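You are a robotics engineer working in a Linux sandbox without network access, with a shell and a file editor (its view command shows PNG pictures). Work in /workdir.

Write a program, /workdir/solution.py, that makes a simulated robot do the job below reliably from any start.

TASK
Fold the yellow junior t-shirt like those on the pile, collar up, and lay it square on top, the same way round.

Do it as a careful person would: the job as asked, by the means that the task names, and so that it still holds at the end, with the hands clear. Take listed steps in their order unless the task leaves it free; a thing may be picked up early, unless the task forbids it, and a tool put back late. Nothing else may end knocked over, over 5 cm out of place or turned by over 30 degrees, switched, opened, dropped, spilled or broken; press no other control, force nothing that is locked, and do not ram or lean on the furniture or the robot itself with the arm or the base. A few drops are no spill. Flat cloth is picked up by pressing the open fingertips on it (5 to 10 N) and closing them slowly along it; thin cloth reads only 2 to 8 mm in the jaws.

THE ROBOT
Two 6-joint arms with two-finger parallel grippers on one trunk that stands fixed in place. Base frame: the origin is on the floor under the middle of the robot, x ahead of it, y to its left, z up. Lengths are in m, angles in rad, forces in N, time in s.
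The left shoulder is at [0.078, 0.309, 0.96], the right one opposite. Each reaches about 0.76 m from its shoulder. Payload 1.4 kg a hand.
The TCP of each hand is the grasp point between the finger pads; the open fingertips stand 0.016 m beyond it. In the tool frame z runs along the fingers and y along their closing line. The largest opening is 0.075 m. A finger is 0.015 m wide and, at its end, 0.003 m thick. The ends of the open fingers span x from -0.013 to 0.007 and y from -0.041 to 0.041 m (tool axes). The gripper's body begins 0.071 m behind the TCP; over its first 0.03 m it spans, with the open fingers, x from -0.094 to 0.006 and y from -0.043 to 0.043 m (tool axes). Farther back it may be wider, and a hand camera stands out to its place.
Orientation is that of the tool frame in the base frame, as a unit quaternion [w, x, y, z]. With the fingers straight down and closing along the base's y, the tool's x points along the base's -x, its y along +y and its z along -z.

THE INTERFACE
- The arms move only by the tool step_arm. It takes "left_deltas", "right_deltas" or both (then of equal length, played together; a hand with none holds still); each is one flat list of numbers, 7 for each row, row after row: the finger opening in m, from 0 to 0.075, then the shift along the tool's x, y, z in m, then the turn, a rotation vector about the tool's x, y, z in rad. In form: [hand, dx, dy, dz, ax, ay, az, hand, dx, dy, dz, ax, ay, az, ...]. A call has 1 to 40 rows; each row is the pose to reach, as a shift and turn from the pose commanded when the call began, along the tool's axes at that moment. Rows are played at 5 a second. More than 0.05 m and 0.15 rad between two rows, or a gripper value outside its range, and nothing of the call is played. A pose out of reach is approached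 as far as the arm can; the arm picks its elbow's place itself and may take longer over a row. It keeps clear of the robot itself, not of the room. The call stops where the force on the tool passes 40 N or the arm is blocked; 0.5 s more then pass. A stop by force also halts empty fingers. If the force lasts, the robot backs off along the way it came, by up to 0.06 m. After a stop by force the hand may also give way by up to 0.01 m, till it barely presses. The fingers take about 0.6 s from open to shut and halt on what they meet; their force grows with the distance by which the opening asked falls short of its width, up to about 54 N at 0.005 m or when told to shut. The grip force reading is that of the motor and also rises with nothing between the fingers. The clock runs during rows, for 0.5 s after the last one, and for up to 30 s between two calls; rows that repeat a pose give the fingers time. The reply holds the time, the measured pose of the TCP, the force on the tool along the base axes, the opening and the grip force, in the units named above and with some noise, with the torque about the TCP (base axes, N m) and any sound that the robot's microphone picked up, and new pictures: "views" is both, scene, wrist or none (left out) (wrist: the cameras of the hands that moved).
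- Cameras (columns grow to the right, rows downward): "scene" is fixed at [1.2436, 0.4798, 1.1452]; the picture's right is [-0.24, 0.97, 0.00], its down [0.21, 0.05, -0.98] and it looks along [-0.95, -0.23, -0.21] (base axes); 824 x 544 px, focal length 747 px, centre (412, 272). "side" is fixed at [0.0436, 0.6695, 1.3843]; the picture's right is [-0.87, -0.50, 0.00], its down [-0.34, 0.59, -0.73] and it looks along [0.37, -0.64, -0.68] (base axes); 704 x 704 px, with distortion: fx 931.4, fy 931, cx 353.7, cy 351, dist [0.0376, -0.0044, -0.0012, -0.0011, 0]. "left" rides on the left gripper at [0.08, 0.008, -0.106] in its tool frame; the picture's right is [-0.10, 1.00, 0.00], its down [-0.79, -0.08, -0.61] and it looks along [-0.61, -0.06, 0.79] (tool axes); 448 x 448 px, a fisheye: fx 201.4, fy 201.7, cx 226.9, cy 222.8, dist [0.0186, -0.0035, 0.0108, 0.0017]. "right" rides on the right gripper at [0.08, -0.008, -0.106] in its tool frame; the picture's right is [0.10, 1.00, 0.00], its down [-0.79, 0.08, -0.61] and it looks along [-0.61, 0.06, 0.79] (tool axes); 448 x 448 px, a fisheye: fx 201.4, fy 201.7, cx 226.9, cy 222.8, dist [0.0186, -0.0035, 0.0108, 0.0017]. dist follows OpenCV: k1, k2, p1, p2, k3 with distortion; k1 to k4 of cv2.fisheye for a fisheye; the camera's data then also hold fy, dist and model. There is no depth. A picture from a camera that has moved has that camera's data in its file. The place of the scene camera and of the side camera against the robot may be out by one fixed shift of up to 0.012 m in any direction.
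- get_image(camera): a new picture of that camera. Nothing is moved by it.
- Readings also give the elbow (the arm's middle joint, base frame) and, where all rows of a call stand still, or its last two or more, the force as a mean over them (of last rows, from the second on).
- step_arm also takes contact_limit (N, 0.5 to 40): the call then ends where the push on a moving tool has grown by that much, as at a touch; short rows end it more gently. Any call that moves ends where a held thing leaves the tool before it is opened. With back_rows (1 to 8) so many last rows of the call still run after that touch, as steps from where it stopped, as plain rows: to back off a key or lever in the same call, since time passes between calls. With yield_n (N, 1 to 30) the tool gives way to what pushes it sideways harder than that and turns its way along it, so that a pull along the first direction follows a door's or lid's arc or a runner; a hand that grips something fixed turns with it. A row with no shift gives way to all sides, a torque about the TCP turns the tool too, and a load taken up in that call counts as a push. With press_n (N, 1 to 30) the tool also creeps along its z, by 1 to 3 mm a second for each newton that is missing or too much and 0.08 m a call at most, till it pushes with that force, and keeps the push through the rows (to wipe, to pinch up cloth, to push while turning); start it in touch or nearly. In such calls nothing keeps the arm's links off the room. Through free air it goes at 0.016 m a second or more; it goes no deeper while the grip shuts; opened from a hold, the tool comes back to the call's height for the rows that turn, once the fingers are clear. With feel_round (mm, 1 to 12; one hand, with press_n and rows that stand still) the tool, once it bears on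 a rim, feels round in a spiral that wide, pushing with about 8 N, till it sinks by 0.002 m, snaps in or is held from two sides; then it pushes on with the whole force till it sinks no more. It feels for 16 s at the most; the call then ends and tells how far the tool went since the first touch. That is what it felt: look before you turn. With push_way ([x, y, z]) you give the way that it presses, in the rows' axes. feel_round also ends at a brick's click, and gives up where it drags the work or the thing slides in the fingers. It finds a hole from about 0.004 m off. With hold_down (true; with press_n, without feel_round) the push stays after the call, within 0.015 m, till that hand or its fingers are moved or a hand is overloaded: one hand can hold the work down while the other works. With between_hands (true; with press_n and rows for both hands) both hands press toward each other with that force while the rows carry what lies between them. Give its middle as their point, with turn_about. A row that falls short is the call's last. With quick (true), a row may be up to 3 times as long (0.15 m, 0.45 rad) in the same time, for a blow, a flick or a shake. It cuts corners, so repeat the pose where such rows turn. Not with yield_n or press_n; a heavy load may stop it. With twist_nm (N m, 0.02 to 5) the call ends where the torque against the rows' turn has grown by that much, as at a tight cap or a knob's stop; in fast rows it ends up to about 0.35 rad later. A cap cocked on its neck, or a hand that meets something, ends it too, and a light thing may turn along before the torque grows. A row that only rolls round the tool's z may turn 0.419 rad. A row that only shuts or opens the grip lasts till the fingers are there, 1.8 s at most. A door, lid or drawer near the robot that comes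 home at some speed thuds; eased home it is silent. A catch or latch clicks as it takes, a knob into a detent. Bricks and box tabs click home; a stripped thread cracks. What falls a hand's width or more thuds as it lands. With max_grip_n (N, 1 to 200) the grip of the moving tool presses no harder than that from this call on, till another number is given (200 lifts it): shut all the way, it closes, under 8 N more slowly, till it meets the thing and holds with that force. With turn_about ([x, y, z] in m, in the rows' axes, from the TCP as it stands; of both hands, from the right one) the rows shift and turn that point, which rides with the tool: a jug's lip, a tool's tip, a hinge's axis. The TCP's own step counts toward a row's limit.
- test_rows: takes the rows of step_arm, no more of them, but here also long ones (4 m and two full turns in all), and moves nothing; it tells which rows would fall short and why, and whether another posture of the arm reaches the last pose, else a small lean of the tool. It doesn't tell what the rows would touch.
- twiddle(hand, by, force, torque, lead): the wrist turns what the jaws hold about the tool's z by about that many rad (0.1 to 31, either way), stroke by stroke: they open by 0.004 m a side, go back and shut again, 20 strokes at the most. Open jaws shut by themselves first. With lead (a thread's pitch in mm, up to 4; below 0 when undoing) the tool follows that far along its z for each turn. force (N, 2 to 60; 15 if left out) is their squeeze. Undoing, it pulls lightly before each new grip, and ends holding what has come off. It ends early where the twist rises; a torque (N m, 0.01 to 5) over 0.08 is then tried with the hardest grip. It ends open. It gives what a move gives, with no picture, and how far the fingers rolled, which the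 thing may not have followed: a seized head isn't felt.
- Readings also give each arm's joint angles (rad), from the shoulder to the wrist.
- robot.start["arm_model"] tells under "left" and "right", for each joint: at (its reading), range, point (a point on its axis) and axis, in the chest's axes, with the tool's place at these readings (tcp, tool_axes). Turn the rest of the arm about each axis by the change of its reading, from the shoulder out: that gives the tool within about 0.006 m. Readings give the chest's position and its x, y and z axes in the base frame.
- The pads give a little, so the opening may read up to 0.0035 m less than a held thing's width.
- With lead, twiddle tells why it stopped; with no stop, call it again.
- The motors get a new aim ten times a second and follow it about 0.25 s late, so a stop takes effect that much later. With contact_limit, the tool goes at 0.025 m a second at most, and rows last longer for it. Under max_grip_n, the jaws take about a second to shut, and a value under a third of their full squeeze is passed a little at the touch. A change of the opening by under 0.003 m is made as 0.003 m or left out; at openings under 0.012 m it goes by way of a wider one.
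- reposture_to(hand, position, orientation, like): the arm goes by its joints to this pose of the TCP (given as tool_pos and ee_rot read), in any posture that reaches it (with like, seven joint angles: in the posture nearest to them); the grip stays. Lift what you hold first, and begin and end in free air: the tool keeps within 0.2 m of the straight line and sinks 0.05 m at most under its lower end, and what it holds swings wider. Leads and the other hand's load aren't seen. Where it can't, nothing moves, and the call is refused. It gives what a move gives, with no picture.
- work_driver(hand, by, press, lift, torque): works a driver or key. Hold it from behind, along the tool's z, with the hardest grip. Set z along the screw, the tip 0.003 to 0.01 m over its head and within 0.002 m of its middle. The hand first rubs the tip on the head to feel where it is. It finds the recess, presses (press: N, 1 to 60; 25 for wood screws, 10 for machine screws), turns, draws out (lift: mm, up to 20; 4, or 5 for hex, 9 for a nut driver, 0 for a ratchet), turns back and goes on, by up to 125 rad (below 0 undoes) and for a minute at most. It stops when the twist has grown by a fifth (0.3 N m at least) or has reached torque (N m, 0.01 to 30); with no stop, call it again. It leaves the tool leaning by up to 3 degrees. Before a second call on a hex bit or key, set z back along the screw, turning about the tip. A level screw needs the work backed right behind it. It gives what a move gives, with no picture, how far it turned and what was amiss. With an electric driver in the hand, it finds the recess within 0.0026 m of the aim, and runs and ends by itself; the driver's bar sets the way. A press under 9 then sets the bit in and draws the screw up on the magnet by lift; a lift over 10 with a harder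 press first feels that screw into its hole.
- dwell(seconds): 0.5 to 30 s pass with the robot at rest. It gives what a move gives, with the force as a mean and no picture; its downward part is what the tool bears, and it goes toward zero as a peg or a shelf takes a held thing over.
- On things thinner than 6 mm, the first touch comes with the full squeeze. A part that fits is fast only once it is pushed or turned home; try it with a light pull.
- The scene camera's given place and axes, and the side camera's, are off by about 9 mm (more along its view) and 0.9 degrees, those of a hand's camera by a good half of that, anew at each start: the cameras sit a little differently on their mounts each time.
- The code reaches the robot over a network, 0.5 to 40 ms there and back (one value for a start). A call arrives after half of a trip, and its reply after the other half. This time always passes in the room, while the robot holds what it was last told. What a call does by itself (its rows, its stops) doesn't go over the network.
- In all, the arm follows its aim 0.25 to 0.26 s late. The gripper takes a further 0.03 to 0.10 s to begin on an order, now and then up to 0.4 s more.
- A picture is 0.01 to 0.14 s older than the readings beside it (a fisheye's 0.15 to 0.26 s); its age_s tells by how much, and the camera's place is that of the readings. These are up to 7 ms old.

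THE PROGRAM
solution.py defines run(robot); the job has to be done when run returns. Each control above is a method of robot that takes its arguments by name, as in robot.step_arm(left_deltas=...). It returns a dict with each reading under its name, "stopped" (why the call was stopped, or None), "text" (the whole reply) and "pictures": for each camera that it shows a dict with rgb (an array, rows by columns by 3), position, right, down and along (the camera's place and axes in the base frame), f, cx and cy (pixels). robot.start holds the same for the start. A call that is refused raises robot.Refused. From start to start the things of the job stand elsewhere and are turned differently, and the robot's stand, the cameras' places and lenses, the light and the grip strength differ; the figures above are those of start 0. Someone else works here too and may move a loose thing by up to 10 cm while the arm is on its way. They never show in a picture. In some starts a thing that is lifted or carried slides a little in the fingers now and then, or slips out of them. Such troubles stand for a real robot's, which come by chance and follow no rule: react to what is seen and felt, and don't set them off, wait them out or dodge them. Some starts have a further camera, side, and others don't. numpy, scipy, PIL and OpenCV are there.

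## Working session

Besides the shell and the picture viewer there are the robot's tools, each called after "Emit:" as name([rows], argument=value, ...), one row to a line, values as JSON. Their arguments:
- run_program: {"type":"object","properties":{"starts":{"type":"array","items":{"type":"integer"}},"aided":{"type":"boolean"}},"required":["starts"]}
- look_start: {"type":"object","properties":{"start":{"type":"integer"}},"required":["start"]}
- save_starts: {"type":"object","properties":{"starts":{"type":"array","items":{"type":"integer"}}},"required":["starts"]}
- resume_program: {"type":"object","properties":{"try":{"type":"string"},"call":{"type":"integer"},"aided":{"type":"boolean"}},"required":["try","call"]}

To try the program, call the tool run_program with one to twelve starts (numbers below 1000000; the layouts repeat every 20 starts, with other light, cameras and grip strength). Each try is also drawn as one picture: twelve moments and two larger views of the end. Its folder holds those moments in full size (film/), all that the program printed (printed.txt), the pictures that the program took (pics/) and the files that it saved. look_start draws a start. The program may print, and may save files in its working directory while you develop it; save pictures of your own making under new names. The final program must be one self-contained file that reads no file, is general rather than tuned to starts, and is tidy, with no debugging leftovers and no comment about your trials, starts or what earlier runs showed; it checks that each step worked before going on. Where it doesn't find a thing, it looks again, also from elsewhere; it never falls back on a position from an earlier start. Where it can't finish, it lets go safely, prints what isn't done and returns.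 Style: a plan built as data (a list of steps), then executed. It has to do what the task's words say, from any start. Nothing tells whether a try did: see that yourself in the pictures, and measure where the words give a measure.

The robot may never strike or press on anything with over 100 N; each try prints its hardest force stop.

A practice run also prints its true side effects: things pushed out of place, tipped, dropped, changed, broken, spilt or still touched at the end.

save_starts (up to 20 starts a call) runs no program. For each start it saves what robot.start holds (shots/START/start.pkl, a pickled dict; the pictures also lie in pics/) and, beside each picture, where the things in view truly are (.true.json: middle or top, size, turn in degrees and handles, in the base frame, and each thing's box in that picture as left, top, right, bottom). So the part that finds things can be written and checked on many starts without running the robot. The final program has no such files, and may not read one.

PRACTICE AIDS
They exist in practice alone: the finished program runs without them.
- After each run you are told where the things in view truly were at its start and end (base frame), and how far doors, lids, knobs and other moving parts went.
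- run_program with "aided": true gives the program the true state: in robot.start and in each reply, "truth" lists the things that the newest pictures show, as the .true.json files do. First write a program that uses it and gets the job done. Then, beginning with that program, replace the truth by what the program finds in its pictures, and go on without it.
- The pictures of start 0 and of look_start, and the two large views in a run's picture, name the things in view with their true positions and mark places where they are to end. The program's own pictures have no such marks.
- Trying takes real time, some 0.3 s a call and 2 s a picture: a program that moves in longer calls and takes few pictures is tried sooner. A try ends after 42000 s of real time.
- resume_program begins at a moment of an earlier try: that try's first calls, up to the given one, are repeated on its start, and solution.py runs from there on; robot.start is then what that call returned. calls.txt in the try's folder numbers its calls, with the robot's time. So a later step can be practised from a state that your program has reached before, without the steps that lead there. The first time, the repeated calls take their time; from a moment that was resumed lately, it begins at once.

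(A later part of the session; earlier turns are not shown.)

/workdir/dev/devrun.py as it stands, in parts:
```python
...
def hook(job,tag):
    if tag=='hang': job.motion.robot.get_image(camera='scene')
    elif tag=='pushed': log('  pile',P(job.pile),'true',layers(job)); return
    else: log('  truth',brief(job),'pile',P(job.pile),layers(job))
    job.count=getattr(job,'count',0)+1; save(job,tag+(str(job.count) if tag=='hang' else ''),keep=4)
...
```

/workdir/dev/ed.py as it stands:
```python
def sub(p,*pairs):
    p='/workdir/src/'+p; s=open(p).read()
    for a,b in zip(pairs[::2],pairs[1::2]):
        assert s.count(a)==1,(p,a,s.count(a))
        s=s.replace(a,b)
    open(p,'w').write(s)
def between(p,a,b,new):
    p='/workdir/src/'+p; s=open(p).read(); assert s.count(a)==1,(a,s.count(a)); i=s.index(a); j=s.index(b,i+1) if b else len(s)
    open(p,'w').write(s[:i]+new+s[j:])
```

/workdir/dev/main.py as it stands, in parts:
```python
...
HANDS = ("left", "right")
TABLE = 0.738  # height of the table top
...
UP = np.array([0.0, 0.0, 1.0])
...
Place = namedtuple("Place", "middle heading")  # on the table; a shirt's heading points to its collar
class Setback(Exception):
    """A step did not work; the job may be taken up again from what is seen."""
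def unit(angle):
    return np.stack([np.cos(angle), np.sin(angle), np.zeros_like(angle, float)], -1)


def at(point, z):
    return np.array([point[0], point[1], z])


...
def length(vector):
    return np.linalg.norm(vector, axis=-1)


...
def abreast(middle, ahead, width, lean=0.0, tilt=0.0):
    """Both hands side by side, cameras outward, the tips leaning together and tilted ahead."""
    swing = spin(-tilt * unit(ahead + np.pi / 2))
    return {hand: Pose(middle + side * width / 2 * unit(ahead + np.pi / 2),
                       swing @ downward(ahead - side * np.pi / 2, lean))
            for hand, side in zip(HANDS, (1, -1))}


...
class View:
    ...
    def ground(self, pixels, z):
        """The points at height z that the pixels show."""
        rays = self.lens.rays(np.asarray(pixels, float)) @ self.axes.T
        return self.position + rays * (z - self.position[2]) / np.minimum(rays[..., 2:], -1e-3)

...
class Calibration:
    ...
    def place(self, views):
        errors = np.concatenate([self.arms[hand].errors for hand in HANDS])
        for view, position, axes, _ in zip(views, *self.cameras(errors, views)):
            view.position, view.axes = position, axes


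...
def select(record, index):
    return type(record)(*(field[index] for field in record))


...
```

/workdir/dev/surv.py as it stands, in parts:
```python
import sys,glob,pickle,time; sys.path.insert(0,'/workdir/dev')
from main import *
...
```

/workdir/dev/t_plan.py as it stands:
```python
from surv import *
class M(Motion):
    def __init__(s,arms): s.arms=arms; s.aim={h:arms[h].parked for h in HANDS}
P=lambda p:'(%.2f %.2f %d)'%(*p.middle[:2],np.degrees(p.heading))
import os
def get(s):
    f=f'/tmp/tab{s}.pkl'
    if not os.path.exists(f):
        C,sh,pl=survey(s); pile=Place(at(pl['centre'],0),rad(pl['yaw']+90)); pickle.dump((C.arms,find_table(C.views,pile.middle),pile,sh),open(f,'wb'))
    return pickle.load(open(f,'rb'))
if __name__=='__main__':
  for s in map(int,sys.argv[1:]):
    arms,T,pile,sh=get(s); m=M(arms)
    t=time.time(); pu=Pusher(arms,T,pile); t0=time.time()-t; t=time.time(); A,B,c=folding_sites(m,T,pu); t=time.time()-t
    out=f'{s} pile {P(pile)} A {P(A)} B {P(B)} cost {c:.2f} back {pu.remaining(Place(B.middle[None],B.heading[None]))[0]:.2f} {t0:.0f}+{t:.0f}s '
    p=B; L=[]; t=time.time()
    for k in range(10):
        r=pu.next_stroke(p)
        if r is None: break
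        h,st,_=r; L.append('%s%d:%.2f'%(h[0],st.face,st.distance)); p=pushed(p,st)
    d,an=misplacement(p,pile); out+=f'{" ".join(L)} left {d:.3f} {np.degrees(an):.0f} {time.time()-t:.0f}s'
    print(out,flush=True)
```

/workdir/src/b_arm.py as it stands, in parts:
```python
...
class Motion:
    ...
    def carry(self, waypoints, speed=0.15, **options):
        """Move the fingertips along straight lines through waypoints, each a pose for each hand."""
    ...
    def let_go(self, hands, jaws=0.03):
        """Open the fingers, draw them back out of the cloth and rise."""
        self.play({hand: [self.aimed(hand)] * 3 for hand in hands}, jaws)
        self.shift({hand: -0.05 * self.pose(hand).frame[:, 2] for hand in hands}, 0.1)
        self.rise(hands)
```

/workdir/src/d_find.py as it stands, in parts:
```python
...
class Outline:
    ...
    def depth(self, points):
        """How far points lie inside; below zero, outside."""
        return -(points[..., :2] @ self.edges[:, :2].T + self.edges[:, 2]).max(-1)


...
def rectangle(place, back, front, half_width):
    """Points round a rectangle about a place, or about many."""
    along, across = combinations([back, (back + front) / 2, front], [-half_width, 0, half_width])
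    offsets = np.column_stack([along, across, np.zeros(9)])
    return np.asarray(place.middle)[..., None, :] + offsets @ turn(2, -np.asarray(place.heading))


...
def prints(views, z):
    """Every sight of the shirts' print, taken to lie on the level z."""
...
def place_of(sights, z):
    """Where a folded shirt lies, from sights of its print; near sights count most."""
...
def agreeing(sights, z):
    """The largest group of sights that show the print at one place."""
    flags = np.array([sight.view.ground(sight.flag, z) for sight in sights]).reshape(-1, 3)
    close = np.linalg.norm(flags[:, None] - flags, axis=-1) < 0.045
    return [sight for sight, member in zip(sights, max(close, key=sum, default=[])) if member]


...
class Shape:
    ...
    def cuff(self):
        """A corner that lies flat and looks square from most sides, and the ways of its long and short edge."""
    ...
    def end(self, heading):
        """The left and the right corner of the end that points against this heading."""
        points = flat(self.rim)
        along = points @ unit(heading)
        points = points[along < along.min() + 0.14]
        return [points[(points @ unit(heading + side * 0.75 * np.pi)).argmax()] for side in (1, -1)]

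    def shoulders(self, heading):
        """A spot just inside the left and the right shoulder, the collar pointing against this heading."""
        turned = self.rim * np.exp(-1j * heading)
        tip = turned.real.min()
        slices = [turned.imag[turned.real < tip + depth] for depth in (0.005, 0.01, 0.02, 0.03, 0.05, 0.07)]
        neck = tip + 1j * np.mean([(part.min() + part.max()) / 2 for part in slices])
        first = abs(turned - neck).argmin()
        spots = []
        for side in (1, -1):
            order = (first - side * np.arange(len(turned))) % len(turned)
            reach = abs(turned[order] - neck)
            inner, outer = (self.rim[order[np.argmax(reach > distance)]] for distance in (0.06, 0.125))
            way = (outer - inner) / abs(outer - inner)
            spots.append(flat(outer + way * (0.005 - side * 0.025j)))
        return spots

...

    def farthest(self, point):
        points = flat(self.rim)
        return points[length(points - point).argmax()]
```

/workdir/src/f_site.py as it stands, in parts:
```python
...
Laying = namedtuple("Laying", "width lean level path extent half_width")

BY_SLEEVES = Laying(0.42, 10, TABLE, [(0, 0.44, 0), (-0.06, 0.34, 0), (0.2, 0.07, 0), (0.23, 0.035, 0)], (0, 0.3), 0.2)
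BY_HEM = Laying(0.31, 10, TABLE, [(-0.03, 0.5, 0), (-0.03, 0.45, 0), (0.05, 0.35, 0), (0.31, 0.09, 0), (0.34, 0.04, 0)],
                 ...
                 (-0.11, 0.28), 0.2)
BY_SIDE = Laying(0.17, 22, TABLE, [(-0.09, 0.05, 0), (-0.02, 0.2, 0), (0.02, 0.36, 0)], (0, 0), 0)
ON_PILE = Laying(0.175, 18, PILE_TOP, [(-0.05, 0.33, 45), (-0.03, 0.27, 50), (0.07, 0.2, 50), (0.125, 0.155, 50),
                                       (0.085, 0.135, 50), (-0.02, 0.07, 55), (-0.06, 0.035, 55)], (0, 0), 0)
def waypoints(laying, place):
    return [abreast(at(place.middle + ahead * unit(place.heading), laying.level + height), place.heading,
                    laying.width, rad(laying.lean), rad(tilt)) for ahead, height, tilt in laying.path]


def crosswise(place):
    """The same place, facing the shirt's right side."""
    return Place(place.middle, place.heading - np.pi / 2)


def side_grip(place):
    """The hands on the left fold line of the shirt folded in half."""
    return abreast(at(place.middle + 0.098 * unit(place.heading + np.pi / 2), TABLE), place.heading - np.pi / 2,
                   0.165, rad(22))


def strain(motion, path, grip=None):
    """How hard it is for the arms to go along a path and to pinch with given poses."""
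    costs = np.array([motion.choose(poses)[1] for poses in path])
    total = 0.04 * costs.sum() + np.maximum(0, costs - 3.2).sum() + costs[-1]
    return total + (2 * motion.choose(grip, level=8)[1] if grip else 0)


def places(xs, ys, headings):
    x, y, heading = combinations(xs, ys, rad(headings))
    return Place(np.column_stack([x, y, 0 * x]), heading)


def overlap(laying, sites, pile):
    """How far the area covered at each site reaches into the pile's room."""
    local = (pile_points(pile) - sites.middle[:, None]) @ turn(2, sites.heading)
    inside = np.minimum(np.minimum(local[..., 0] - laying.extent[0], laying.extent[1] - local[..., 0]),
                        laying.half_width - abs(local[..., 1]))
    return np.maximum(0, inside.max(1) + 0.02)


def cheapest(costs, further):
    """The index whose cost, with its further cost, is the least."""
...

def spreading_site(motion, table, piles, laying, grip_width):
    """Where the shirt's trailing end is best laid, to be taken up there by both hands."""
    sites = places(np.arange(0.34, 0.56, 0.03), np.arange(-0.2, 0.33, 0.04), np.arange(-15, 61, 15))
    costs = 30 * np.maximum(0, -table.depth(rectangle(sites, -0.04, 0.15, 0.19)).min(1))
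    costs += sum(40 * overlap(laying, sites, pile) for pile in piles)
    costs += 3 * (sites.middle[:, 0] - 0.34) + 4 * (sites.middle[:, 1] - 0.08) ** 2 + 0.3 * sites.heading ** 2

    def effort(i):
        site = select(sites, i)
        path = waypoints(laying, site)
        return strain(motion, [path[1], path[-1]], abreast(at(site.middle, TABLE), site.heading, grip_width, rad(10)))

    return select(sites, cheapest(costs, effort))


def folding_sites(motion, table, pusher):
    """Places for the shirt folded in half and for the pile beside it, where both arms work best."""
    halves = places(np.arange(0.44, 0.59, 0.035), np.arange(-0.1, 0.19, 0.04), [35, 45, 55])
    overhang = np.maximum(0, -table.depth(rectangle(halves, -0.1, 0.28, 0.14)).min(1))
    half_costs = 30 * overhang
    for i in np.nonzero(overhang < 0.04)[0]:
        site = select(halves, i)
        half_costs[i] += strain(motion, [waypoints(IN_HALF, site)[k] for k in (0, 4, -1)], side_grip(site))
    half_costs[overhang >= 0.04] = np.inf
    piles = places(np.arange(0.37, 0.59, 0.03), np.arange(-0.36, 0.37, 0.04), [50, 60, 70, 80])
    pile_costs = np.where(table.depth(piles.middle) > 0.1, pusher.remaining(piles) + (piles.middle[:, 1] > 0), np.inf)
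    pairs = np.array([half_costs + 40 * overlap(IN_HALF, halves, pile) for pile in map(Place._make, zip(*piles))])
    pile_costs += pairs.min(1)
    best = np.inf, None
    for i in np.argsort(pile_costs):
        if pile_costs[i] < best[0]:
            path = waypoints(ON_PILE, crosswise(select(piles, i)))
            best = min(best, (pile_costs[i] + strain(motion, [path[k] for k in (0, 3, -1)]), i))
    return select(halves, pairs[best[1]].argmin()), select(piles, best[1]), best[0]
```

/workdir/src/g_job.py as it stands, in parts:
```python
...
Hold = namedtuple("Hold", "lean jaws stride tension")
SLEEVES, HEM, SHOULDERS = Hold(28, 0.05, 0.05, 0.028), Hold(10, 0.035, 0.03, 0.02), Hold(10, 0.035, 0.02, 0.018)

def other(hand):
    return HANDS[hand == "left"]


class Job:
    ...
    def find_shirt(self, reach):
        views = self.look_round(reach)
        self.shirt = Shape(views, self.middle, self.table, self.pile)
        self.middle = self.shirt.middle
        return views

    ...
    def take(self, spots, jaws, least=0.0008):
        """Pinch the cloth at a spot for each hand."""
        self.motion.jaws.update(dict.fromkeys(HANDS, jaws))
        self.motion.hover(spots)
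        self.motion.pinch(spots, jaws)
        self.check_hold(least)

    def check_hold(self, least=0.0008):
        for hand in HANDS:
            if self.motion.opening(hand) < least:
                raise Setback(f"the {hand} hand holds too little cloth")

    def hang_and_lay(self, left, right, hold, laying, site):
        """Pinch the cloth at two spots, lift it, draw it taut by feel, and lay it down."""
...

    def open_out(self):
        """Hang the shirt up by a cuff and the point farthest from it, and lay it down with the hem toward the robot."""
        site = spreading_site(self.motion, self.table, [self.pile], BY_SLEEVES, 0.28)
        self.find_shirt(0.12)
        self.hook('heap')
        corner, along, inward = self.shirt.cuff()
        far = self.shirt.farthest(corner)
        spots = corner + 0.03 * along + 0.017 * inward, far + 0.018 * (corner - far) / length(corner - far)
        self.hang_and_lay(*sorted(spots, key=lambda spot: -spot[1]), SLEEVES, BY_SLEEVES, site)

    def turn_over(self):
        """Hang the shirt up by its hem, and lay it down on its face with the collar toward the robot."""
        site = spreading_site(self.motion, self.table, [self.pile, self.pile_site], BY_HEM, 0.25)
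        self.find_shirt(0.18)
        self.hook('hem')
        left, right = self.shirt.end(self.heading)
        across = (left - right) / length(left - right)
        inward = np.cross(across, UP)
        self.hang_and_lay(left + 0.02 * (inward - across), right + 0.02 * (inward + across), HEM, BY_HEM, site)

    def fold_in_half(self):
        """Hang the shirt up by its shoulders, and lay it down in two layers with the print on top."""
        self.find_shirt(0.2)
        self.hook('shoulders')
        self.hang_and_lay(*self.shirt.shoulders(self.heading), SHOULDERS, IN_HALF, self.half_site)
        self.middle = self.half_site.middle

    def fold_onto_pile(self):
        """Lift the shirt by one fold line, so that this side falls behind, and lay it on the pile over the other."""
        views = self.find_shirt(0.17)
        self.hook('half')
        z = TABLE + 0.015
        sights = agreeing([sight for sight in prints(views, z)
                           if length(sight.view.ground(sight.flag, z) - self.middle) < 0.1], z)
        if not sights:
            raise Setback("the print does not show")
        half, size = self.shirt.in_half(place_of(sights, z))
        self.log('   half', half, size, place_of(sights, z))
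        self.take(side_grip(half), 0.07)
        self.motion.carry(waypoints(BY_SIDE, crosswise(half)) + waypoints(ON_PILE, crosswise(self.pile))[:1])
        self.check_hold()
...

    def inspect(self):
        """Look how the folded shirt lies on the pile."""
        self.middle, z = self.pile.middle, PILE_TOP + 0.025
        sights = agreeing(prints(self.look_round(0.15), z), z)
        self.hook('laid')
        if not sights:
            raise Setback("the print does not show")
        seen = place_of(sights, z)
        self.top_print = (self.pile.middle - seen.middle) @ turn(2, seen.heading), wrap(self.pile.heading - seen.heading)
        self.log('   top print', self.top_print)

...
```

View /workdir/v/s.png

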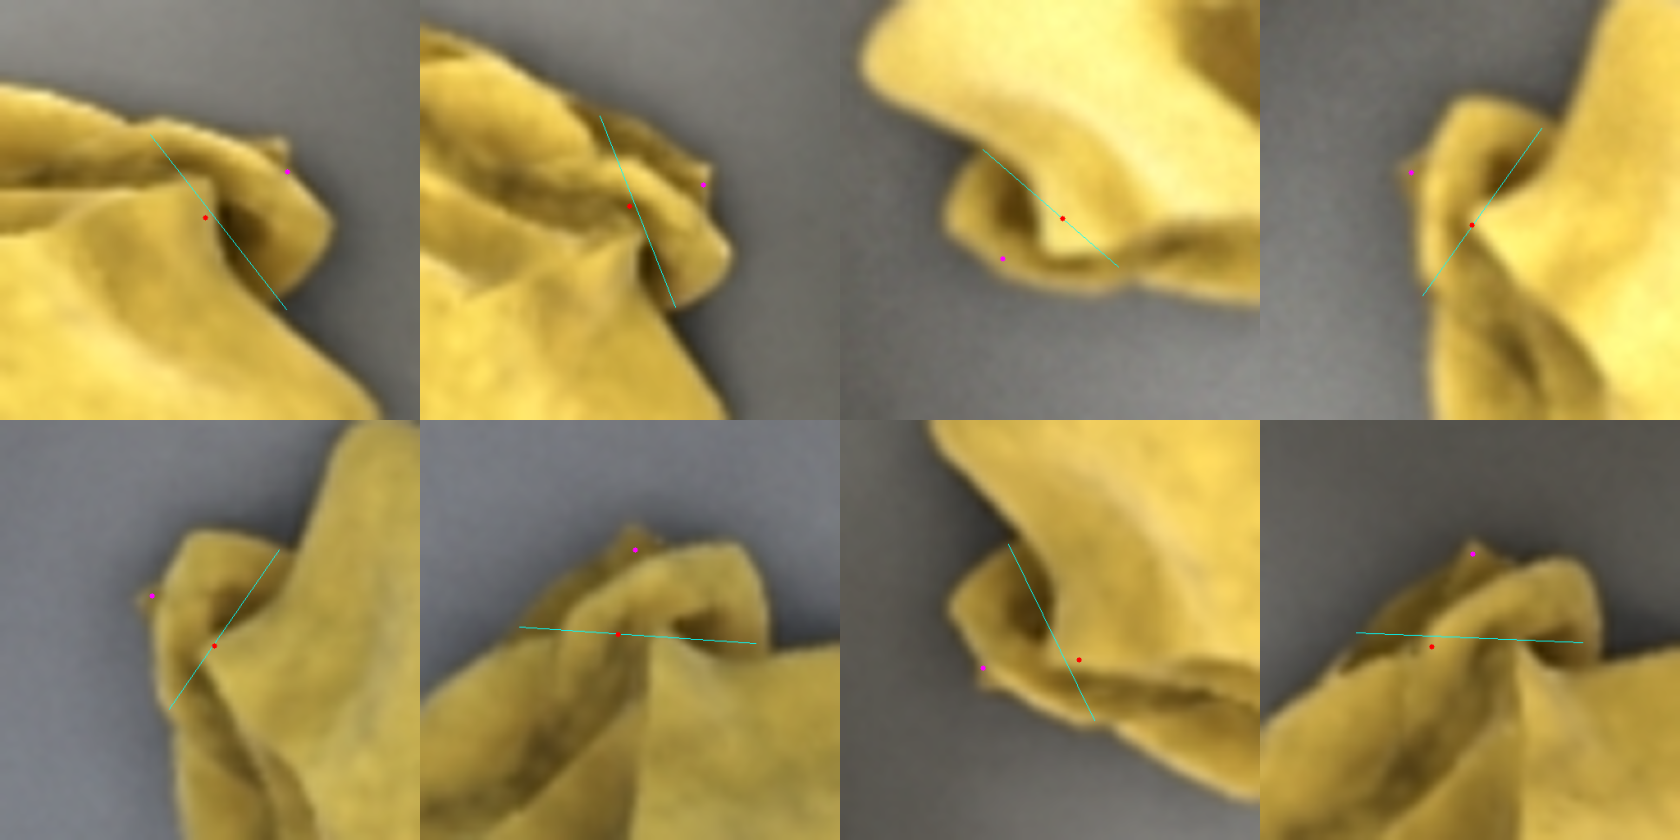

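```bash
cd /workdir/dev && cp -r ../src /workdir/dev/src_planJ && cat > /tmp/e3.py <<'E'
import sys; sys.path.insert(0,'/workdir/dev')
from ed import *
between('f_site.py','BY_SLEEVES = ','BY_SIDE = ','''BY_SLEEVES = Laying(0.42, 10, TABLE, [(-0.04, 0.44, 0), (-0.08, 0.34, 0), (0.19, 0.07, 0), (0.23, 0.035, 0)], (0, 0.3), 0.2)
BY_HEM = Laying(0.31, 10, TABLE, [(0.25, 0.47, 0), (0.4, 0.44, 0), (0.38, 0.38, 0), (0.03, 0.05, 0), (0, 0.02, 0)],
                (0, 0.4), 0.22)
IN_HALF = Laying(0.28, 10, TABLE, [(0.12, 0.3, 0), (0.17, 0.26, 0), (0.14, 0.21, 0), (-0.075, 0.04, 30), (-0.11, 0.015, 40)],
                 (-0.11, 0.14), 0.22)
''')
between('f_site.py','def spreading_site','def folding_sites','''def spreading_site(motion, table, piles, laying, borne, grip):
    """Where the shirt's near end is best laid: it needs the table from so far ahead, and is taken up so far ahead."""
    sites = places(np.arange(0.28, 0.56, 0.03), np.arange(-0.2, 0.33, 0.04), np.arange(-15, 61, 15))
    costs = 30 * np.maximum(0, -table.depth(rectangle(sites, borne, grip + 0.15, 0.19)).min(1))
    costs += sum(40 * overlap(laying, sites, pile) for pile in piles)
    costs += 3 * abs(sites.middle[:, 0] + grip - 0.36) + 4 * (sites.middle[:, 1] - 0.08) ** 2 + 0.6 * sites.heading ** 2

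    def effort(i):
        site = select(sites, i)
        path = waypoints(laying, site)
        return strain(motion, [path[1], path[-1]],
                      abreast(at(site.middle + grip * unit(site.heading), TABLE), site.heading, 0.28, rad(10)))

    return select(sites, cheapest(costs, effort))


''')
sub('f_site.py','rectangle(halves, -0.1, 0.28, 0.14)','rectangle(halves, -0.1, 0.2, 0.14)','for k in (0, 4, -1)], side_grip','for k in (1, -1)], side_grip')
between('d_find.py','    def shoulders(self','    def farthest','''    def around(self, place):
        """The rim as seen from a place: ahead and to the left, as complex numbers."""
        return (self.rim - place.middle @ [1, 1j, 0]) * np.exp(-1j * place.heading)

    def squared(self, place):
        """The place, turned square to the shirt's straight edge behind it."""
        points = self.around(place)
        edge = points[(points.real < 0) & (abs(points.imag) < 0.11)]
        return Place(place.middle, place.heading - np.arctan(np.polyfit(edge.imag, edge.real, 1)[0]))

    def span(self, place, band):
        """How far the shirt reaches back and ahead along a band through a place."""
        points = self.around(place)
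        points = points[abs(points.imag) < band].real
        return (points.min(), points.max()) if len(points) else (0.0, 0.0)

''')
between('g_job.py','    def open_out','    def inspect','''    def open_out(self):
        """Hang the shirt up by a cuff and the point farthest from it, and lay it down with the hem toward the robot."""
        site = spreading_site(self.motion, self.table, [self.pile], BY_SLEEVES, -0.02, 0.02)
        self.find_shirt(0.12)
        self.hook('heap')
        corner, along, inward = self.shirt.cuff()
        far = self.shirt.farthest(corner)
        spots = corner + 0.03 * along + 0.017 * inward, far + 0.011 * (corner - far) / length(corner - far)
        self.hang_and_lay(*sorted(spots, key=lambda spot: -spot[1]), SLEEVES, BY_SLEEVES, site)

    def spread(self):
        """Hang the shirt up by its hem, and lay it out flat with the collar away from the robot."""
        site = spreading_site(self.motion, self.table, [self.pile, self.pile_site], BY_HEM, 0.08, 0.19)
        self.find_shirt(0.18)
        self.hook('hem')
        left, right = self.shirt.end(self.heading)
        across = (left - right) / length(left - right)
        inward = np.cross(across, UP)
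        self.hang_and_lay(left + 0.02 * (inward - across), right + 0.02 * (inward + across), HEM, BY_HEM, site)

    def find_print(self, reach, z):
        """Look at the shirt; gives the place that its print tells, square to the shirt's near edge."""
        sights = agreeing([sight for sight in prints(self.find_shirt(reach), z)
                           if length(sight.view.ground(sight.flag, z) - self.middle) < 0.14], z)
        self.hook('print')
        if not sights:
            raise Setback("the print does not show")
        self.log('   print', place_of(sights, z), self.shirt.squared(place_of(sights, z)))
        return self.shirt.squared(place_of(sights, z))

    def fold_in_half(self):
        """Lift the shirt by the line across its middle, and lay it down with the collar half on top."""
        middle, heading = self.find_print(0.2, TABLE + 0.004)
        line = crosswise(Place(middle - 0.12 * unit(heading), heading))
        left, right = (line.middle + edge * unit(line.heading) for edge in self.shirt.span(line, 0.02) + np.array([0.022, -0.022]))
        self.hang_and_lay(left, right, SIDES, IN_HALF, self.half_site)

    def fold_onto_pile(self):
        """Lift the shirt by one fold line, so that this side falls behind, and lay it on the pile over the other."""
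        seen = self.find_print(0.17, TABLE + 0.015)
        back, front = self.shirt.span(seen, 0.08)
        half = Place(seen.middle + (back + front) / 2 * unit(seen.heading), seen.heading)
        self.log('   half', back, front)
        self.take(side_grip(half), 0.07)
        self.motion.carry(waypoints(BY_SIDE, crosswise(half)) + waypoints(ON_PILE, crosswise(self.pile))[:1])
        self.check_hold()
        self.hook('hang')
        self.motion.carry(waypoints(ON_PILE, crosswise(self.pile))[1:], 0.11)
        self.motion.let_go(HANDS, 0.025)

''')
sub('g_job.py','SLEEVES, HEM, SHOULDERS = Hold(28, 0.05, 0.05, 0.028), Hold(10, 0.035, 0.03, 0.02), Hold(10, 0.035, 0.02, 0.018)','SLEEVES, HEM, SIDES = Hold(36, 0.05, 0.05, 0.028), Hold(10, 0.035, 0.03, 0.02), Hold(10, 0.05, 0.02, 0.018)')
E
python3 /tmp/e3.py && python3 build.py && grep -n "def touch" -A16 ../src/b_arm.py | head -5; cat > /tmp/tabs.py <<'E'
import sys; sys.path.insert(0,'/workdir/dev')
from t_plan import *
for s in range(20):
    try: os.remove(f'/tmp/tab{s}.pkl')
    except OSError: pass
    try: get(s)
    except Exception as e: print(s,repr(e))
E
cat surv.py; python3 /tmp/tabs.py
```

```text
341:    def touch(self, spots):
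342-        """Lower the fingertips till they meet what lies at these poses; gives how they trailed in the air."""
343-        self.carry([{hand: Pose(tip + 0.03 * UP, frame) for hand, (tip, frame) in spots.items()}], 0.12, hold=1)
344-        lags = {hand: self.lag(hand) for hand in spots}
345-        free = dict(spots)
import sys,glob,pickle,time; sys.path.insert(0,'/workdir/dev')
from main import *
from geo import sheet
np.set_printoptions(precision=2,suppress=True,linewidth=200)
def survey(s,keep=None):
    D,T=pickle.load(open(glob.glob(f'/workdir/runs/05[67]_start{s}/survey.pkl')[0],'rb'))
    arms={h:Arm(h) for h in HANDS}; C=Calibration(arms); L={}
    for i,(h,c,q) in enumerate(D):
        if keep and i//2 not in keep: continue
        c['rgb']=cv2.imdecode(c['rgb'],1); L.setdefault(h,None); L[h]=L[h] or Lens(c,arms[h].pose(q[h])); C.add(View(h,L[h],c['rgb'],q,arms),True)
    C.fit()
    sh=[t for t in T if t['name'].startswith('yellow')][0]; pl=sorted([t for t in T if t['name'].startswith('folded')],key=lambda t:-t['centre'][2])[0]
    return C,sh,pl
if __name__=='__main__':
    t=time.time(); C,sh,pl=survey(int(sys.argv[1])); print(time.time()-t,len(C.links))
    ims=[]
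    for v in C.views:
        im=v.rgb.copy(); im[~v.clear]=im[~v.clear]*.6+[0,0,100]
        for m,c in((v.yellow,(255,0,255)),(v.red,(0,255,255)),(v.green,(255,255,255))): im[m&~ndimage.binary_erosion(m)]=c
        ims.append(im)
    sheet(ims,5,'/workdir/v/s.png',380)
0 TypeError('Calibration.add() takes 2 positional arguments but 3 were given')
1 TypeError('Calibration.add() takes 2 positional arguments but 3 were given')
2 TypeError('Calibration.add() takes 2 positional arguments but 3 were given')
3 TypeError('Calibration.add() takes 2 positional arguments but 3 were given')
4 TypeError('Calibration.add() takes 2 positional arguments but 3 were given')
5 TypeError('Calibration.add() takes 2 positional arguments but 3 were given')
6 TypeError('Calibration.add() takes 2 positional arguments but 3 were given')
7 TypeError('Calibration.add() takes 2 positional arguments but 3 were given')
8 TypeError('Calibration.add() takes 2 positional arguments but 3 were given')
9 TypeError('Calibration.add() takes 2 positional arguments but 3 were given')
10 TypeError('Calibration.add() takes 2 positional arguments but 3 were given')
11 TypeError('Calibration.add() takes 2 positional arguments but 3 were given')
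12 TypeError('Calibration.add() takes 2 positional arguments but 3 were given')
13 TypeError('Calibration.add() takes 2 positional arguments but 3 were given')
14 TypeError('Calibration.add() takes 2 positional arguments but 3 were given')
15 TypeError('Calibration.add() takes 2 positional arguments but 3 were given')
16 TypeError('Calibration.add() takes 2 positional arguments but 3 were given')
17 TypeError('Calibration.add() takes 2 positional arguments but 3 were given')
18 TypeError('Calibration.add() takes 2 positional arguments but 3 were given')
19 TypeError('Calibration.add() takes 2 positional arguments but 3 were given')
```

```bash
cd /workdir && ls src dev && wc -l src/*.py && cat solution.py
```

```text
dev:
__pycache__
arm.py
ba_009_start16.pkl
ba_009_start3.pkl
ba_009_start9.pkl
build.py
cache_cal.pkl
cal.py
cal2.py
devrun.py
ed.py
fitclash.py
fitclash2.py
fx.py
geo.py
heap.py
last.py
lay.py
main.py
mkcache.py
multi.py
shape.py
show.py
spy.py
src_planJ
stiff.py
strokes.py
surv.py
t_cal.py
t_cal2.py
t_cal3.py
t_cuff.py
t_ext.py
t_heap.py
t_heap2.py
t_mask.py
t_plan.py
t_pr.py
t_prior.py
t_tab.py
t_tie.py
t_tip.py
t_top.py
top.py
zone.py

src:
a_head.py
b_arm.py
c_view.py
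d_find.py
e_push.py
f_site.py
g_job.py
   90 src/a_head.py
  376 src/b_arm.py
  247 src/c_view.py
  188 src/d_find.py
  155 src/e_push.py
   96 src/f_site.py
  262 src/g_job.py
 1414 total
import sys; sys.path.insert(0,'/workdir/dev')
from devrun import *
def run(robot):
    job,_=start(robot)
    steps(job,'survey','open_out','turn_over','fetch_pile','fold_in_half','fold_onto_pile','inspect','return_pile')
```

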